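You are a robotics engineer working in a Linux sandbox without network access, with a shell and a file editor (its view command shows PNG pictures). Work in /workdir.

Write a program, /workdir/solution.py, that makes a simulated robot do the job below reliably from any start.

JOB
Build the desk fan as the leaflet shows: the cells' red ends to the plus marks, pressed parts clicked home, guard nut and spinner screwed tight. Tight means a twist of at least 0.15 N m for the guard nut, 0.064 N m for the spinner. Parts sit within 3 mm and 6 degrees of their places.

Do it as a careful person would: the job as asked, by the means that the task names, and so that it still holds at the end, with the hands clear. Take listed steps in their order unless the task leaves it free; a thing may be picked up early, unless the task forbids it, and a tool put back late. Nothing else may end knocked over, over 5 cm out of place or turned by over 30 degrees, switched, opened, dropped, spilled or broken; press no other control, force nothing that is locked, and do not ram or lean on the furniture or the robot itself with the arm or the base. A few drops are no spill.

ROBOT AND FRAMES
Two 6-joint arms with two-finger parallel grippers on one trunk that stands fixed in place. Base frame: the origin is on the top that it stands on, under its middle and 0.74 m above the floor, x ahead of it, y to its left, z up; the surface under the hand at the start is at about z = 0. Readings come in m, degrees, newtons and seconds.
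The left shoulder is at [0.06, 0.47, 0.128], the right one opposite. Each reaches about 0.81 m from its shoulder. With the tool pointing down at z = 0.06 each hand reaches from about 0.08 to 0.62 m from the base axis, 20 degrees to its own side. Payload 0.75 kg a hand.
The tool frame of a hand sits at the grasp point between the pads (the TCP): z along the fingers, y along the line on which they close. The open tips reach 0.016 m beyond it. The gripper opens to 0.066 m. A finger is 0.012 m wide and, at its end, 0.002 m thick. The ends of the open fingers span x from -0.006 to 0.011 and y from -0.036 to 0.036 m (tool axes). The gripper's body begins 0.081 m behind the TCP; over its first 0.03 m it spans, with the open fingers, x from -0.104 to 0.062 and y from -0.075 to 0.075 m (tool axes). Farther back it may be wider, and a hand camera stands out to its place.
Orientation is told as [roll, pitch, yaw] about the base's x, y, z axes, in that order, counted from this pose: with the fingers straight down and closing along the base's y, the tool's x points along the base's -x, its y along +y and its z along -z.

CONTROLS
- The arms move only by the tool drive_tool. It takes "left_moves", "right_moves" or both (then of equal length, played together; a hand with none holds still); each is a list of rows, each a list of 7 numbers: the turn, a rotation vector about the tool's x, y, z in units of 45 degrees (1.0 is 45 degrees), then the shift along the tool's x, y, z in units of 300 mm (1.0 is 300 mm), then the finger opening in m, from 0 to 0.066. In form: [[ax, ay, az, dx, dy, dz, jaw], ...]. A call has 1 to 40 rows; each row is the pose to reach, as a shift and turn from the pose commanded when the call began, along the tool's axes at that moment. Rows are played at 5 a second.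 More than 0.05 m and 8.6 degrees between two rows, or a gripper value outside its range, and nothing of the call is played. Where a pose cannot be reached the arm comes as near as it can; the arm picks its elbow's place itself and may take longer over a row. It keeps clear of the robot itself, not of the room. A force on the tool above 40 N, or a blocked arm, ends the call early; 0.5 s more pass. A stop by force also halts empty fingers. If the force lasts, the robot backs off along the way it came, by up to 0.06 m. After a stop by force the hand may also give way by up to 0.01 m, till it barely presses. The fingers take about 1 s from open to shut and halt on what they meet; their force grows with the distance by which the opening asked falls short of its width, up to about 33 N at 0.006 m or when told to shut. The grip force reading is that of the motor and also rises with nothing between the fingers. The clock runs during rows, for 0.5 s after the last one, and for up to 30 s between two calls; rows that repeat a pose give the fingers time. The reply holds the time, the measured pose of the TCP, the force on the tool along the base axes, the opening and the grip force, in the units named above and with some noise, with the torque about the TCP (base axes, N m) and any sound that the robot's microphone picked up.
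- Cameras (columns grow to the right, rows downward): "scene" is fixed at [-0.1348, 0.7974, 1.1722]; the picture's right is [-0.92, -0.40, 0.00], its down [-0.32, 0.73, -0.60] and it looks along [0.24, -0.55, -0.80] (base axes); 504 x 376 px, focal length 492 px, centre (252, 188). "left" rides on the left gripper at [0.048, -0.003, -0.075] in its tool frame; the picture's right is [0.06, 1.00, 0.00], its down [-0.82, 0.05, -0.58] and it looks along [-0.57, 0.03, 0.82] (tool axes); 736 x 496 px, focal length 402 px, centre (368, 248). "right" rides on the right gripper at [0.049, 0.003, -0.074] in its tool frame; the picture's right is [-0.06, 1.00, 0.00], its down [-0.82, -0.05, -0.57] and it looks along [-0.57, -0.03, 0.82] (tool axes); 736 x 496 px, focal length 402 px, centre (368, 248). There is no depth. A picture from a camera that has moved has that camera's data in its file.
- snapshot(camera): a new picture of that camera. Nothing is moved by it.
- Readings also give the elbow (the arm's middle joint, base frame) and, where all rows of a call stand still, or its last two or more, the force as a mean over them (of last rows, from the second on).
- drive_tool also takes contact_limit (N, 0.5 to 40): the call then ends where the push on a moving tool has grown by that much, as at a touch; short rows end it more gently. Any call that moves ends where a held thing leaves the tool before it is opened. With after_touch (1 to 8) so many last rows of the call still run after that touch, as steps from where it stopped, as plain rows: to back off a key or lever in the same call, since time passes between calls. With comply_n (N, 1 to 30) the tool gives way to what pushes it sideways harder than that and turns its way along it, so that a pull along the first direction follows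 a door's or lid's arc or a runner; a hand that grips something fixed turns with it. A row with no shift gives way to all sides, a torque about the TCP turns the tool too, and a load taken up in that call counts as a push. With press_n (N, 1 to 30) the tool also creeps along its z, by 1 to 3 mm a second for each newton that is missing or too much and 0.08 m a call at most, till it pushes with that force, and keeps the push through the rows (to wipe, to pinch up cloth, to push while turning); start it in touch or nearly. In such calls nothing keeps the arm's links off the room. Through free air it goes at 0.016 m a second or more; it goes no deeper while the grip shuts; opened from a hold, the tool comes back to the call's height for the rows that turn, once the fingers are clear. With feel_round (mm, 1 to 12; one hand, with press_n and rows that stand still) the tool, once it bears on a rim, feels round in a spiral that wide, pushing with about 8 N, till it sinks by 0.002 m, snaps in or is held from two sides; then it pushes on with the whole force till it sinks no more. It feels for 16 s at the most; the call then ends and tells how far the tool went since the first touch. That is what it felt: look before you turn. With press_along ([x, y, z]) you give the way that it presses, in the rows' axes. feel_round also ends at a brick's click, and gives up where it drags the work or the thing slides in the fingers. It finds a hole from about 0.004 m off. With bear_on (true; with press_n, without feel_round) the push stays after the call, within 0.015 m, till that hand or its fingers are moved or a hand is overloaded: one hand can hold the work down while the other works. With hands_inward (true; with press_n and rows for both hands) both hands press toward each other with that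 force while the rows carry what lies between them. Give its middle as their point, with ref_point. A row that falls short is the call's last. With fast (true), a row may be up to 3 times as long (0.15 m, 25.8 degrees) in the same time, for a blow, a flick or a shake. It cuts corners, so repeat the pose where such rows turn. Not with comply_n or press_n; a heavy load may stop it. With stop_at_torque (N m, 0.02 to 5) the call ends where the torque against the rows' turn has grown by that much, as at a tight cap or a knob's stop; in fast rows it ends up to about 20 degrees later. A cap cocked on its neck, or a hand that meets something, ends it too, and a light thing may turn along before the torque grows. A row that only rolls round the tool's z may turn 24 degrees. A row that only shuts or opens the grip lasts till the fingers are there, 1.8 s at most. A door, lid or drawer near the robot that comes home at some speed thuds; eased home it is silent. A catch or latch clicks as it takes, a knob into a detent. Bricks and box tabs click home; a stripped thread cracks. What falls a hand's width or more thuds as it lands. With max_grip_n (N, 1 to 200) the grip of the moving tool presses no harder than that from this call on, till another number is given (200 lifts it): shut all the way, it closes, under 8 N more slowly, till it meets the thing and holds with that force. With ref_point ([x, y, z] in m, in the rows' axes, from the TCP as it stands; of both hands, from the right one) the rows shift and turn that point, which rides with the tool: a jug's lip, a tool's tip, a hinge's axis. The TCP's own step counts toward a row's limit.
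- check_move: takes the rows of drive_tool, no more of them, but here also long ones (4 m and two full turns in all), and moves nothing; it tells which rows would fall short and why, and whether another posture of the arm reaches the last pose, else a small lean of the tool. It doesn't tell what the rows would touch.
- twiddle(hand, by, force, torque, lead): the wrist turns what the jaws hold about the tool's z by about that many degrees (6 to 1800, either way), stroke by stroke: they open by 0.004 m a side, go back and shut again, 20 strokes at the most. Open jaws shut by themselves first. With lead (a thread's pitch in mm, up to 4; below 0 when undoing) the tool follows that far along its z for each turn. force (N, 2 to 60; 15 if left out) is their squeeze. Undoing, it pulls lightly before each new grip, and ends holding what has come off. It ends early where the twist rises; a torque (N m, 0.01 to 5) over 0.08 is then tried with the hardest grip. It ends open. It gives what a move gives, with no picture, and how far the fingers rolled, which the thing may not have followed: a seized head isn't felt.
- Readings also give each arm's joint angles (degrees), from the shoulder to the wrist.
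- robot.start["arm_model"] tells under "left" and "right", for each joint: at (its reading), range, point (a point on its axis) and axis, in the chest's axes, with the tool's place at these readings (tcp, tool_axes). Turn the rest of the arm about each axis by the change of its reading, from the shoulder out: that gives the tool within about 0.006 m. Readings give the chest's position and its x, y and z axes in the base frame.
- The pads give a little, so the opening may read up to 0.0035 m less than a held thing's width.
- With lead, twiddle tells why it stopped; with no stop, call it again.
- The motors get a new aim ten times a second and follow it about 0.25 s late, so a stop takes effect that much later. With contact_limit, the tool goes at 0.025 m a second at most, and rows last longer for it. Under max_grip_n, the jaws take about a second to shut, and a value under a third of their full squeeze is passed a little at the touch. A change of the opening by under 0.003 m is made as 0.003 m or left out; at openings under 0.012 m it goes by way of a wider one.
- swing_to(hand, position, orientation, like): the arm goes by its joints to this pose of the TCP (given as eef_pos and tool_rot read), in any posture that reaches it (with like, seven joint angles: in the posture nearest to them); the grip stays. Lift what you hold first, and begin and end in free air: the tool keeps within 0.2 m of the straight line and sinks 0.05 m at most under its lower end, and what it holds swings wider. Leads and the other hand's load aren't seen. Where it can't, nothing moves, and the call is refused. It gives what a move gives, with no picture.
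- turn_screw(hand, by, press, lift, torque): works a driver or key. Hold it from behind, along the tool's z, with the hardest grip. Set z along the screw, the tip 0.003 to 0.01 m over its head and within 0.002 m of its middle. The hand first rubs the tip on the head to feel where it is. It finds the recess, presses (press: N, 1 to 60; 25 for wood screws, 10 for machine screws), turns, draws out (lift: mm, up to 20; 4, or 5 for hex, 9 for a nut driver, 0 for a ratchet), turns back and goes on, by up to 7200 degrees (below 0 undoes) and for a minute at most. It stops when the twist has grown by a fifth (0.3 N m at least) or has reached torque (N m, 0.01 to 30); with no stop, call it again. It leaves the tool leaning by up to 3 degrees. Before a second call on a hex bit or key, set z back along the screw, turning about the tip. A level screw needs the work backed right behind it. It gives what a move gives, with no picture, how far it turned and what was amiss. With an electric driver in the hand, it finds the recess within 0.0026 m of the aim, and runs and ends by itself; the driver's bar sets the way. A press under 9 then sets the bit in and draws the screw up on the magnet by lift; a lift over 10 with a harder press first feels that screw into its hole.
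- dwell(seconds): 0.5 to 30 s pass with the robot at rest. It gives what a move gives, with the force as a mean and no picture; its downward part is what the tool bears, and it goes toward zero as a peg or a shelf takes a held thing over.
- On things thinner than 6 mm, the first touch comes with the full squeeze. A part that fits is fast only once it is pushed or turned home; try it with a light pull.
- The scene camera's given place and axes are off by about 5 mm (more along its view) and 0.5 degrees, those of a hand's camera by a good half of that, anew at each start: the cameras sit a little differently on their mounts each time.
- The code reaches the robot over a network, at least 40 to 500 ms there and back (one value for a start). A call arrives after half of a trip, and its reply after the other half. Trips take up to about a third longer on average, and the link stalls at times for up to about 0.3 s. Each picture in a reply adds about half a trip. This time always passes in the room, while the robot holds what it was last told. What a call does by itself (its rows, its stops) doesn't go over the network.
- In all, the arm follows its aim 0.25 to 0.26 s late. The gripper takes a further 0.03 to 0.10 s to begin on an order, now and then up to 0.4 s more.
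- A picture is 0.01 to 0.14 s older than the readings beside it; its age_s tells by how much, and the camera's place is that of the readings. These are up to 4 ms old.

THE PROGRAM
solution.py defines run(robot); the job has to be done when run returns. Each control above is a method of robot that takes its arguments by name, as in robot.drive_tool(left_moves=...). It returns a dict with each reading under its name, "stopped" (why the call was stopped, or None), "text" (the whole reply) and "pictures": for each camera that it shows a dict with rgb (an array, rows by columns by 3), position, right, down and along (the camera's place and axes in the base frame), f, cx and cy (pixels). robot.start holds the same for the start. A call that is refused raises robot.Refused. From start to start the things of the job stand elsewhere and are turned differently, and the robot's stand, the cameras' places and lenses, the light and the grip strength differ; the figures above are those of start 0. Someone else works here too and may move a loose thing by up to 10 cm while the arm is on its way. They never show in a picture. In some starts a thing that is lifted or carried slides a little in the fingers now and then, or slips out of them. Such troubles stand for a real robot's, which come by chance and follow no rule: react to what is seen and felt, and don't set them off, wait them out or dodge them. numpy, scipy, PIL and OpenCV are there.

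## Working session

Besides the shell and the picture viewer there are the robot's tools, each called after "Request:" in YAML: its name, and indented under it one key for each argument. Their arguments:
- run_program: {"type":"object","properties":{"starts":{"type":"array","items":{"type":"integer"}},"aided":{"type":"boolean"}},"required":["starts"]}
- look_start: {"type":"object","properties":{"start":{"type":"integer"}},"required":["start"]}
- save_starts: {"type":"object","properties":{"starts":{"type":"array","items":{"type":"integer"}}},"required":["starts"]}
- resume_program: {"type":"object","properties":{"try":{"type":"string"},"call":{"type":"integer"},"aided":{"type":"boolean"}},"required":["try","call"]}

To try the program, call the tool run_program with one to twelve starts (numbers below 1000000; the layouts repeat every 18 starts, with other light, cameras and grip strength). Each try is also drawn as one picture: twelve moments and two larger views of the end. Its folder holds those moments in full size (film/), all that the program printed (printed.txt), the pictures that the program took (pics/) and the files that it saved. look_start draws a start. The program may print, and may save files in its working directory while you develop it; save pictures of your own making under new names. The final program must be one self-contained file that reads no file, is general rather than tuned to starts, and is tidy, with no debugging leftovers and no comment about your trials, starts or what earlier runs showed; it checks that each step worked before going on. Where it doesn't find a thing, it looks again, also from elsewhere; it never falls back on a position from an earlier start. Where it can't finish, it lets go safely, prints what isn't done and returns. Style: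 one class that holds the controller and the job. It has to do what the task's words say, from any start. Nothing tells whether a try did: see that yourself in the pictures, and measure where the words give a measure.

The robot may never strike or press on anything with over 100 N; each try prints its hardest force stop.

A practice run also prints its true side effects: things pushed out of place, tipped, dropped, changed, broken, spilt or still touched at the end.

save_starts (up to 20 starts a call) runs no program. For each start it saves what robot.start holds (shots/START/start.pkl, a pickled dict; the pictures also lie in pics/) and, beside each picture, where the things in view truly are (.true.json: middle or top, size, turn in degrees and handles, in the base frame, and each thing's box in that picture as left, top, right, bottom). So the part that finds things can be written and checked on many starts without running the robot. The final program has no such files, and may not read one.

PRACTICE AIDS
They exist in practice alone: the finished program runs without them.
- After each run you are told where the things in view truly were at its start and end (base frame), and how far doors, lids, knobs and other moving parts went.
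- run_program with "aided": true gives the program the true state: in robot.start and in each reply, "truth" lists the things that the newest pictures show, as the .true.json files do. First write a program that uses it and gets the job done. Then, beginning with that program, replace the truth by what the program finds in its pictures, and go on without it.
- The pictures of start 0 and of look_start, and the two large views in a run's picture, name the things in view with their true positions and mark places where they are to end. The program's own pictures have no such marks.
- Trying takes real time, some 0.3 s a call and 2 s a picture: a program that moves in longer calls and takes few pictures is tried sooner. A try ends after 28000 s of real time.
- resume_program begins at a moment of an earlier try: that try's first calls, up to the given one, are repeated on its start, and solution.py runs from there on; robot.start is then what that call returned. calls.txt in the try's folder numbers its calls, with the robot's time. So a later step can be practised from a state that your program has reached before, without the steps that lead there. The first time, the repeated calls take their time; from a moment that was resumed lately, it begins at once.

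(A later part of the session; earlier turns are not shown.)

```bash
cd /workdir; wc -l src/*.py; ls dev | head -80
```

```text
   117 src/10_geometry.py
   144 src/20_solids.py
   221 src/30_parts.py
   231 src/40_vision.py
   196 src/45_search.py
   183 src/50_arm.py
   455 src/60_builder.py
   456 src/70_job.py
     2 src/80_run.py
  2005 total
aided.py
build.sh
bundle.pkl
bundle.py
calib.pkl
colstat.py
cover.py
crop.py
det.py
det2.py
det3.py
det4.py
det5.py
devkit.py
e1.py
e2.py
e3.py
e4.py
e5.py
e6.py
fanfit.py
footposes.pkl
held.py
heldstat.py
lay.py
m1.png
m2.png
models.py
mont.py
nv.py
pfit.py
plan.py
probe_lib.py
seg.py
show.py
summ.sh
t1.py
t10.py
t11.py
t12.py
t13.py
t2.py
t20.py
t21.py
t22.py
t3.py
t30.py
t31.py
t32.py
t33.py
t34.py
t35.py
t36.py
t37.py
t38.py
t39.py
t4.py
t40.py
t5.py
t6.py
t7.py
t8.py
t9.py
vis.py
```

```bash
cd /workdir; cat src/10_geometry.py src/20_solids.py src/30_parts.py
```

```text
"""Builds the desk fan with two arms, guided by the hand cameras.

Lengths are in mm and angles in degrees, unless a name says otherwise. A pose is a 4 x 4 matrix.
"""
from contextlib import suppress
from itertools import chain, permutations, product
from types import SimpleNamespace

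import cv2
import numpy as np
from scipy.spatial import ConvexHull
from scipy.spatial.transform import Rotation

# ---------------------------------------------------------------- poses

UP = np.array([0.0, 0.0, 1.0])


def pose(rot=None, at=(0, 0, 0)):
    out = np.eye(4)
    if rot is not None:
        out[:3, :3] = rot
    out[:3, 3] = at
    return out


def shift(x=0.0, y=0.0, z=0.0):
    return pose(at=(x, y, z))


def spin(vector):
    """The turn given by a rotation vector."""
    return pose(cv2.Rodrigues(np.radians(np.asarray(vector, float)))[0])


def rot_x(angle):
    return spin((angle, 0, 0))


def rot_y(angle):
    return spin((0, angle, 0))


def rot_z(angle):
    return spin((0, 0, angle))


def inverse(t):
    return pose(t[:3, :3].T, -t[:3, :3].T @ t[:3, 3])


def carry(t, points):
    return np.asarray(points, float) @ t[:3, :3].T + t[:3, 3]


def turn_of(t):
    axis = np.array([t[2, 1] - t[1, 2], t[0, 2] - t[2, 0], t[1, 0] - t[0, 1]]) / 2
    cosine = (t[0, 0] + t[1, 1] + t[2, 2] - 1) / 2
    if cosine < -0.99:
        return np.degrees(Rotation.from_matrix(t[:3, :3]).as_rotvec())
    return np.degrees(axis / np.sinc(np.arctan2(norm(axis), cosine) / np.pi))


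def twist_of(t):
    """A pose as six numbers: its shift and its rotation vector."""
    return np.concatenate([t[:3, 3], turn_of(t)])


def from_twist(six):
    return pose(spin(six[3:])[:3, :3], six[:3])


def yaw_of(t):
    return np.degrees(np.arctan2(t[1, 0] - t[0, 1], t[0, 0] + t[1, 1]))


def bearing(vector):
    return np.degrees(np.arctan2(vector[1], vector[0]))


def tilt_of(t):
    return np.degrees(np.arccos(np.clip(t[2, 2], -1, 1)))


def adjoint(t):
    """Carries a small twist from the frame t to the frame in which t is given."""
    out, (x, y, z) = np.zeros((6, 6)), np.radians(t[:3, 3])
    out[:3, :3] = out[3:, 3:] = t[:3, :3]
    out[:3, 3:] = np.array([[0, -z, y], [z, 0, -x], [-y, x, 0]]) @ t[:3, :3]
    return out


def upright(t, z=0.0):
    return shift(*t[:2, 3], z) @ rot_z(yaw_of(t))


def raised(t, height):
    return shift(z=height) @ t


def wrap(angle, period=360.0):
    return (angle + period / 2) % period - period / 2


def unit(vectors):
    vectors = np.asarray(vectors, float)
    return vectors / np.maximum(np.linalg.norm(vectors, axis=-1, keepdims=True), 1e-9)


def ramp(value, zero, one):
    return np.clip((value - zero) / (one - zero), 0, 1)


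def norm(vector):
    return float(np.linalg.norm(vector))


# ---------------------------------------------------------------- solids
# A shape holds what a camera can see of a thing (edge samples, limbs of round faces) and what
# hides other things (convex hulls, tubes). An edge sample is a row of: point, tangent, the normals
# of the two faces that meet there, 1 if it shows as a crease, and the colour.

ANY, PALE, DARK, BLUE, RED, TEAL, ORANGE, MAT = range(8)
SAMPLE_STEP = 1.0


def shape(*pieces, edges=(), limbs=(), hulls=(), tubes=()):
    def stack(own, name, width):
        return np.vstack([np.reshape(own, (-1, width))] + [getattr(p, name) for p in pieces])
    edges = stack(edges, "edges", 14)
    middle = (edges[:, :3].min(0) + edges[:, :3].max(0)) / 2 if len(edges) else np.zeros(3)
    return SimpleNamespace(edges=edges, limbs=stack(limbs, "limbs", 7), tubes=stack(tubes, "tubes", 6),
                           hulls=list(hulls) + [h for p in pieces for h in p.hulls], middle=middle,
                           size=np.linalg.norm(edges[:, :3] - middle, axis=1).max(initial=0))


def placed(piece, t):
    """The piece at another pose. Round faces and tubes only stand a pose that keeps z."""
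    edges, limbs, tubes = piece.edges.copy(), piece.limbs.copy(), piece.tubes.copy()
    edges[:, :3] = carry(t, edges[:, :3])
    edges[:, 3:12] = (edges[:, 3:12].reshape(-1, 3) @ t[:3, :3].T).reshape(-1, 9)
    for rows, heights in ((limbs, [3, 5]), (tubes, [4, 5])):
        rows[:, :2] = rows[:, :2] @ t[:2, :2].T + t[:2, 3]
        rows[:, heights] += t[2, 3]
    return shape(edges=edges, limbs=limbs, tubes=tubes, hulls=[h @ inverse(t) for h in piece.hulls])


def repeated(piece, count):
    return shape(*[placed(piece, rot_z(360 * k / count)) for k in range(count)])


def line(start, end, normal_a=UP, normal_b=UP, colour=PALE, crease=True):
    start, end = np.array(start, float), np.array(end, float)
    count = max(1, int(norm(end - start) / SAMPLE_STEP))
    along = (np.arange(count)[:, None] + 0.5) / count
    rest = np.r_[unit(end - start), unit(normal_a), unit(normal_b), crease, colour]
    return shape(edges=np.c_[start + along * (end - start), np.tile(rest, (count, 1))])


def rectangle(x0, x1, y0, y1, z):
    return [(x0, y0, z), (x1, y0, z), (x1, y1, z), (x0, y1, z)]


def outline(corners, colour=ANY):
    """The border of a flat mark that faces up."""
    return shape(*[line(a, b, colour=colour) for a, b in zip(corners, corners[1:] + corners[:1])])


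def opening(x0, x1, y0, y1, z, slope=90.0, above=0.0):
    """The rim of a rectangular hole whose walls fall at `slope` below it and at `above` over it."""
    corners = np.array(rectangle(x0, x1, y0, y1, z), float)
    sides = []
    for a, b in zip(corners, np.roll(corners, -1, 0)):
        inward = np.cross(UP, unit(b - a))
        upper, lower = (UP * np.cos(s) + inward * np.sin(s) for s in np.radians([above, slope]))
        sides.append(line(a, b, upper, lower))
    return shape(*sides)


def solid(points, colour=PALE, seen=True, hides=True):
    """The convex hull of the points."""
    hull = ConvexHull(np.array(points, float))
    sides = []
    for face, (corners, others) in enumerate(zip(hull.simplices, hull.neighbors)):
        for k, other in enumerate(others):
            a, b = hull.equations[face, :3], hull.equations[other, :3]
            if seen and other > face and a @ b < 0.9999:
                sides.append(line(*hull.points[np.delete(corners, k)], a, b, colour, a @ b < 0.88))
    planes = np.unique(np.round(hull.equations, 4), axis=0)
    return shape(*sides, hulls=[planes] if hides else [])


def box(x0, x1, y0, y1, z0, z1, **look):
    return solid(rectangle(x0, x1, y0, y1, z0) + rectangle(x0, x1, y0, y1, z1), **look)


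def lathe(profile, colour=PALE, hides=True):
    """A body of revolution about z. The (radius, z) profile runs up its outside."""
    profile = np.array(profile, float)
    steps = unit(np.diff(profile, axis=0))
    normals = np.c_[steps[:, 1], -steps[:, 0]]
    rings, limbs, tubes = [], [], []
    for (radius, z), a, b in zip(profile[1:-1], normals[:-1], normals[1:]):
        angle = np.linspace(0, 2 * np.pi, max(8, int(2 * np.pi * radius / SAMPLE_STEP)), endpoint=False)
        c, s, one = np.cos(angle), np.sin(angle), np.ones_like(angle)
        rings.append(np.c_[radius * c, radius * s, z * one, -s, c, 0 * one, a[0] * c, a[0] * s, a[1] * one,
                           b[0] * c, b[0] * s, b[1] * one, (a @ b < 0.88) * one, colour * one])
    bore = profile[:, 0].min()
    for low, high, normal in zip(profile[:-1], profile[1:], normals):
        if normal[0] > 0.3:
            limbs.append([0, 0, *low, *high, colour])
            if hides:
                tubes.append([0, 0, bore, min(low[0], high[0]), low[1], high[1]])
    return shape(edges=np.vstack(rings), limbs=limbs, tubes=tubes)


def limb_samples(limbs, eye):
    """Edge samples along the lines where the round faces turn away from the eye."""
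    rows = [np.zeros((0, 14))]
    for x, y, r0, z0, r1, z1, colour in limbs:
        length = np.hypot(r1 - r0, z1 - z0)
        outward, upward = (z1 - z0) / length, (r0 - r1) / length
        cosine = (r0 - upward * (eye[2] - z0) / outward) / max(np.hypot(eye[0] - x, eye[1] - y), 1e-6)
        if abs(cosine) >= 1 or length < SAMPLE_STEP:
            continue
        along = ((np.arange(int(length / SAMPLE_STEP)) + 0.5) / int(length / SAMPLE_STEP))[:, None]
        for sign in (-1, 1):
            angle = np.arctan2(eye[1] - y, eye[0] - x) + sign * np.arccos(cosine)
            radial = np.array([np.cos(angle), np.sin(angle), 0])
            low, high = (x, y, z0) + r0 * radial, (x, y, z1) + r1 * radial
            normal, toward = outward * radial + upward * UP, 0.01 * unit(eye - low)
            rest = np.r_[unit(high - low), normal + toward, normal - toward, 0, colour]
            rows.append(np.c_[low + along * (high - low), np.tile(rest, (len(along), 1))])
    return np.vstack(rows)


def hidden(piece, points, eye, grow=-0.15):
    """Which of the points the piece, grown by a margin, hides from the eye."""
    rays = eye - points
    covered = np.zeros(len(points), bool)
    toward = eye - piece.middle
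    if not len(points) or toward @ toward - (unit(rays) @ toward).max() ** 2 > (piece.size + 5) ** 2:
        return covered
    for planes in piece.hulls:
        start = planes[:, :3] @ points.T + planes[:, 3:] - grow
        rate = planes[:, :3] @ rays.T
        cross = -start / np.where(np.abs(rate) < 1e-9, 1e-9, rate)
        enter = np.where(rate <= -1e-9, cross, 0).max(0)
        leave = np.where(rate > -1e-9, cross, 1).min(0)
        covered |= np.maximum(enter, 0) < np.minimum(leave, 1)
    rise = np.where(np.abs(rays[:, 2]) < 1e-9, 1e-9, rays[:, 2])
    flat = np.maximum((rays[:, :2] ** 2).sum(1), 1e-9)
    for x, y, inner, outer, z0, z1 in piece.tubes:
        ends = np.clip(np.sort([(z0 - grow - points[:, 2]) / rise, (z1 + grow - points[:, 2]) / rise], 0), 0, 1)
        start = points[:, :2] - (x, y)
        nearest = np.clip(-(start * rays[:, :2]).sum(1) / flat, *ends)
        first, last, least = (np.hypot(*(start + t[:, None] * rays[:, :2]).T) for t in (*ends, nearest))
        covered |= (ends[0] < ends[1]) & (least < outer + grow) & (np.maximum(first, last) > inner - grow)
    return covered


# ---------------------------------------------------------------- the kit
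# Each part's frame has its origin under its middle and z up, as it stands on the mat and in the fan.

def rounded(half_x, half_y, corner, z):
    return [(sx * (half_x - corner + corner * np.cos(a)), sy * (half_y - corner + corner * np.sin(a)), z)
            for sx in (1, -1) for sy in (1, -1) for a in np.linspace(0, np.pi / 2, 6)]


def trimmed(piece, keep):
    """The piece with only those edge samples for which keep(x, y, z) holds."""
    piece.edges = piece.edges[keep(*piece.edges[:, :3].T)]
    return piece


def post(*steps, colour=PALE, base=0.0):
    """Round steps of (radius, top), one upon the other."""
    profile = [(0, base)]
    for radius, top in steps:
        profile += [(radius, profile[-1][1]), (radius, top)]
    return lathe(profile + [(0, profile[-1][1])], colour)


def ring(inner, outer, z0, z1, colour=PALE):
    return lathe([(inner, z0 + 1), (inner, z0), (outer, z0), (outer, z1), (inner, z1), (inner, z0 + 1)], colour)


def puck(radius, height, chamfer, colour):
    return lathe([(0, 0), (radius, 0), (radius, height - chamfer), (radius - chamfer, height), (0, height)], colour)


def foot_shape():
    top = 19.6
    plate = solid(rounded(62.0, 68.0, 10.3, 2.2) + rounded(62.0, 68.0, 10.3, top), hides=False)
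    walls = [box(*b, 2, top, seen=False) for b in
             ((-62, -37.8, -58, 58), (37.8, 62, -58, 58), (-52, 52, -68, -57.3), (-52, 52, -2.6, 68))]
    marks = [outline(rectangle(x0, x1, y - half, y + half, 8.7))
             for y in (-43.4, -16.4) for x0, x1, half in ((2.6, 21.3, 6.9), (-18.0, -6.9, 1.1))]
    socket = shape(box(-16.2, 16.2, -12.2, 12.2, top, 33.5, hides=False), opening(-11.2, 11.2, -7.2, 7.2, 32.0, 90, 50),
                   repeated(shape(box(11.2, 16.2, -12.2, 12.2, top, 33, seen=False),
                                  box(-16.2, 16.2, 7.2, 12.2, top, 33, seen=False)), 2))
    return shape(plate, *walls, opening(-37.8, 37.8, -57.3, -2.6, top), *marks, placed(socket, shift(0, 33.0)),
                 placed(post((2.8, 28.7), base=top, colour=ANY), shift(48.0, 54.0)))


def cell_shape():
    def barrel(x0, x1, colour):
        angles = np.linspace(0, 2 * np.pi, 28, endpoint=False)
        return solid([(x, 9.0 * np.cos(a), 9.0 + 9.0 * np.sin(a)) for x in (x0, x1) for a in angles], colour)

    def terminal(x, radius):
        corners = [(radius * np.cos(a), radius * np.sin(a), 0) for a in np.linspace(0, 2 * np.pi, 28, endpoint=False)]
        return placed(outline(corners), shift(x, 0, 9) @ rot_y(90 * np.sign(x)))
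    band = 23.4
    red = barrel(band, 31.4, RED)
    red.edges[red.edges[:, 0] < band + 1e-3, 13] = ANY
    return shape(trimmed(barrel(-31.8, band, BLUE), lambda x, y, z: x < band - 1e-3), red,
                 terminal(-32.0, 6.3), terminal(31.5, 5.1))


def lid_shape():
    return box(-39.7, 39.7, -29.3, 29.3, 4.6, 18.0)


def yoke_shape():
    low, high, fork = 14.8, 21.3, 45.7
    prongs = [trimmed(box(26.9, 34.9, *sorted((4.2 * s, 10.9 * s)), fork, 58.6), lambda x, y, z: z > fork + 1e-3)
              for s in (1, -1)]
    arm = trimmed(box(26.9, 34.9, -10.9, 10.9, high, fork),
                  lambda x, y, z: ((z < fork - 1e-3) | (np.abs(y) < 4)) & ((z > high + 1e-3) | (x < 28)))
    bar = trimmed(box(-34.9, 34.9, -10.9, 10.9, low, high), lambda x, y, z: (z < high - 1e-3) | (np.abs(x) < 26))
    return shape(box(-11.2, 11.2, -6.7, 6.7, 0, low), bar, repeated(shape(arm, *prongs), 2))


def pod_shape():
    return shape(lathe([(0, 0), (22.3, 0), (25.9, 8.5), (25.9, 43.5), (24.9, 44.4), (0, 44.4)]),
                 repeated(box(25, 36.9, -4.0, 4.0, 19.4, 28.5), 2), box(-11.0, 11.0, -14.0, 14.0, 44.4, 46.3),
                 post((10.8, 58.3), base=46.3), post((2.5, 87.4), base=58.3, colour=ANY))


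def back_guard_shape():
    ear = shape(trimmed(box(65, 84.7, -8.9, 8.9, 27.0, 31.7), lambda x, y, z: x > 66),
                placed(post((3.5, 35.2), (2.5, 43.7), base=31.7), shift(76.9)))
    return shape(ring(62.7, 66.0, 15.6, 31.7), lathe([(15, 0), (26.7, 0), (26.7, 2.7), (15, 2.7)]),
                 opening(-11.2, 11.2, -14.2, 14.2, 2.7), repeated(ear, 2))


def front_guard_shape():
    return shape(ring(62.9, 66.1, 0, 12.0), post((19.0, 35.3), (4.7, 40.6), base=23.9),
                 repeated(placed(ring(3.7, 8.6, 0, 4.0), shift(77.0)), 2))


def propeller_hub():
    return lathe([(2.5, 19), (2.5, 0), (14.0, 0), (14.0, 19.7), (2.5, 19.7), (2.5, 19)], TEAL)


def propeller_shape():
    corners = np.array([(10.3, 10.1, 1.1), (29.2, 39.0, 0.9), (20.9, 50.4, 3.8), (9.0, 55.1, 6.3), (-4.0, 55.7, 8.4),
                        (-16.8, 53.2, 10.1), (-28.0, 46.8, 11.1), (-34.6, 34.6, 12.0), (-29.1, 34.5, 11.8),
                        (-20.0, 29.1, 11.9), (-13.5, 21.8, 11.8), (-6.9, 11.8, 11.9)])
    blade = [line(a, b, *(unit(np.cross(b - a, UP)) / 50 + s * UP for s in (1, -1)), TEAL)
             for a, b in zip(corners, corners[1:])]
    return shape(propeller_hub(), repeated(shape(*blade, solid(corners - 1.5 * UP, seen=False)), 3))


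def knob_shape():
    return puck(11.0, 13.8, 1.2, DARK)


def nut_shape():
    return lathe([(11.4, 1), (11.4, 0), (19.1, 0), (19.1, 11.0), (12.3, 11.0), (11.4, 9.7), (11.4, 1)])


def spinner_shape():
    return puck(11.1, 16.3, 1.3, PALE)


def clip_shape():
    return puck(7.5, 14.0, 1.2, ORANGE)


def cap_shape():
    return puck(19.1, 10.2, 1.2, TEAL)


def block(half_x, half_y, top, corner=0.0, at=(0, 0)):
    """A bound of something, for keeping clear of it: an upright prism with round corners."""
    return [*at, half_x, half_y, corner, top]


def disc(radius, top, at=(0, 0)):
    return block(radius, radius, top, radius, at)


def distances(blocks, t, points):
    """How far each point is from the nearest of the blocks, which stand at the pose t."""
    local = carry(inverse(t), points)[:, None]
    beyond = np.abs(local[..., :2] - blocks[:, :2]) - blocks[:, 2:4] + blocks[:, 4:5]
    flat = np.linalg.norm(np.maximum(beyond, 0), axis=2) + np.minimum(beyond.max(2), 0) - blocks[:, 4]
    beyond = np.stack([flat, local[..., 2] - blocks[:, 5]], -1)
    return (np.linalg.norm(np.maximum(beyond, 0), axis=2) + np.minimum(beyond.max(2), 0)).min(1)


def rim_points(blocks, step=12.0):
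    """Points round the outline of the blocks, at their base."""
    points = []
    for x, y, half_x, half_y, corner, _ in blocks:
        angles = np.linspace(0, 2 * np.pi, 4 * int(np.ceil(max(half_x, half_y) * 1.6 / step)), endpoint=False)
        outward = np.c_[np.cos(angles), np.sin(angles)]
        square = np.clip(outward * 1.42, -1, 1) * (half_x - corner, half_y - corner)
        points.append(np.c_[(x, y) + square + corner * outward, 0 * angles])
    return np.vstack(points)


def grips(width, z, yaws=(0, 180), at=(0, 0), cost=0.0):
    """Ways to hold a part: how wide it is there, and where the middle of the finger tips lies."""
    return [SimpleNamespace(width=width, tips=shift(*at, z) @ rot_z(yaw) @ DOWN, cost=cost) for yaw in yaws]


def kind(piece, colour, blocks, period, holds, seats=(), entry=0.0, top=None, parent="foot", probes=(),
         clicks=False, thread=None, stall=5.0, opening=12.0):
    """What is known of a kind of part.

    period: the turn after which it looks the same (0 if round); seats: its poses in the foot's frame;
    entry: how far over its seat it first meets the fan; stall: how far over it a light push may leave it;
    top: the gap and the height of fingers that press on it; probes: telling places and their colours;
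    thread: its pitch and the twist in N m that it is tightened to; opening: how far the fingers open to leave it."""
    blocks = np.array(blocks, float)
    radius = (np.hypot(*(np.abs(blocks[:, :2]) + blocks[:, 2:4] - blocks[:, 4:5]).T) + blocks[:, 4]).max()
    return SimpleNamespace(shape=piece, built=piece, colour=colour, blocks=blocks, period=period, grips=holds,
                           seats=seats, entry=entry, top=top, parent=parent, probes=probes, clicks=clicks, thread=thread,
                           stall=stall, opening=opening, turns=range(0, 360, period or 20), count=max(len(seats), 1),
                           height=blocks[:, 5].max(), radius=radius, core=blocks[0, 2:4].min(), rim=rim_points(blocks))


def on_axis(z, x=0.0):
    return shift(x, 33, z)


DOWN = np.diag([-1.0, 1.0, -1.0, 1.0])
TIPS = shift(3, 0, 17)
ALL_ROUND = range(0, 360, 20)
CRADLE = 4.0
KIT = {
    "foot": kind(foot_shape(), PALE, [block(62, 68, 20, 10), block(17, 13, 34, at=(0, 33)), disc(4, 30, (48, 54))], 360,
                 grips(24.4, 23, at=(0, 33))),
    "cell": kind(cell_shape(), BLUE, [block(33, 9.2, 18)], 360, grips(18.2, 7),
                 [shift(0, -43.45, 9), shift(0, -16.45, 9)], 10, (7, 17.2), clicks=True, stall=6.5, opening=5,
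                 probes=[((27.5, 0, 16), RED), ((-24, 0, 16), BLUE)]),
    "lid": kind(lid_shape(), PALE, [block(40, 29.5, 19)], 180, grips(59, 10),
                [shift(0, -30, 15)], 7, (20, 18), clicks=True, probes=[((0, 0, 18), PALE)]),
    "knob": kind(knob_shape(), DARK, [disc(11, 14)], 0, grips(22, 6, ALL_ROUND),
                 [shift(48, 54, 22)], 10, (4, 13.8), clicks=True, probes=[((0, 4, 14), DARK)]),
    "yoke": kind(yoke_shape(), PALE, [block(35, 11, 59)], 180, grips(21.6, 15),
                 [on_axis(21)], 16, (4, 21.3), clicks=True, stall=7),
    "pod": kind(pod_shape(), PALE, [disc(26, 45), block(37, 4, 27), disc(11, 88)], 180,
                grips(52, 28) + grips(52, 28, (30, 150, 210, 330), cost=4),
                [on_axis(47.8)], 15, (38, 44.4), "yoke", clicks=True, stall=7),
    "back guard": kind(back_guard_shape(), PALE, [disc(66, 32), block(85, 9, 45)], 180,
                       grips(3.2, 20, at=(0, 64.4)) + grips(3.2, 20, at=(0, -64.4)),
                       [on_axis(91.3)], 15, (38, 2.7), "pod", stall=3.5, probes=[((0, 0, 1), MAT)]),
    "nut": kind(nut_shape(), PALE, [disc(19, 11)], 0, grips(38, 4, ALL_ROUND),
                [on_axis(94.3)], 14, (28, 11), "pod", thread=(1.25, 0.17), stall=10, opening=10),
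    "propeller": kind(propeller_shape(), TEAL, [disc(16, 20), disc(57, 13)], 120, grips(28, 12.5, range(52, 360, 60)),
                      [on_axis(108.3)], 28, (16, 19.7), "pod", stall=3.5),
    "spinner": kind(spinner_shape(), PALE, [disc(11, 16)], 0, grips(22, 6, ALL_ROUND),
                    [on_axis(127.9)], 9, (4, 16.3), "pod", thread=(0.84, 0.09), stall=7, opening=10,
                    probes=[((0, 0, 16), PALE)]),
    "front guard": kind(front_guard_shape(), PALE, [disc(66, 30), disc(19, 42), block(86, 9, 5)], 180,
                        grips(37.8, 30) + grips(37.8, 30, (20, 160, 200, 340), cost=2),
                        [on_axis(123.0)], 14, (20, 35.3), "back guard", stall=2.5, probes=[((0, 10, 35), PALE)]),
    "clip": kind(clip_shape(), ORANGE, [disc(7.5, 14)], 0, grips(15, 6, ALL_ROUND),
                 [on_axis(127.2, 77), on_axis(127.2, -77)], 9, (0, 14), "back guard", clicks=True, stall=5.5),
    "cap": kind(cap_shape(), TEAL, [disc(19, 10)], 0, grips(38, 3.5, ALL_ROUND),
                [on_axis(158.8)], 7, (10, 10.2), "front guard", clicks=True, probes=[((0, 0, 10), TEAL)]),
}
for kind_name, kind_of_part in KIT.items():
    kind_of_part.name = kind_name
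# Once on its shaft the propeller may turn, so only its hub is looked for, and its blades may hide anything.
KIT["propeller"].built = shape(propeller_hub(), tubes=[(0, 0, 14, 56, 1, 12)])
```

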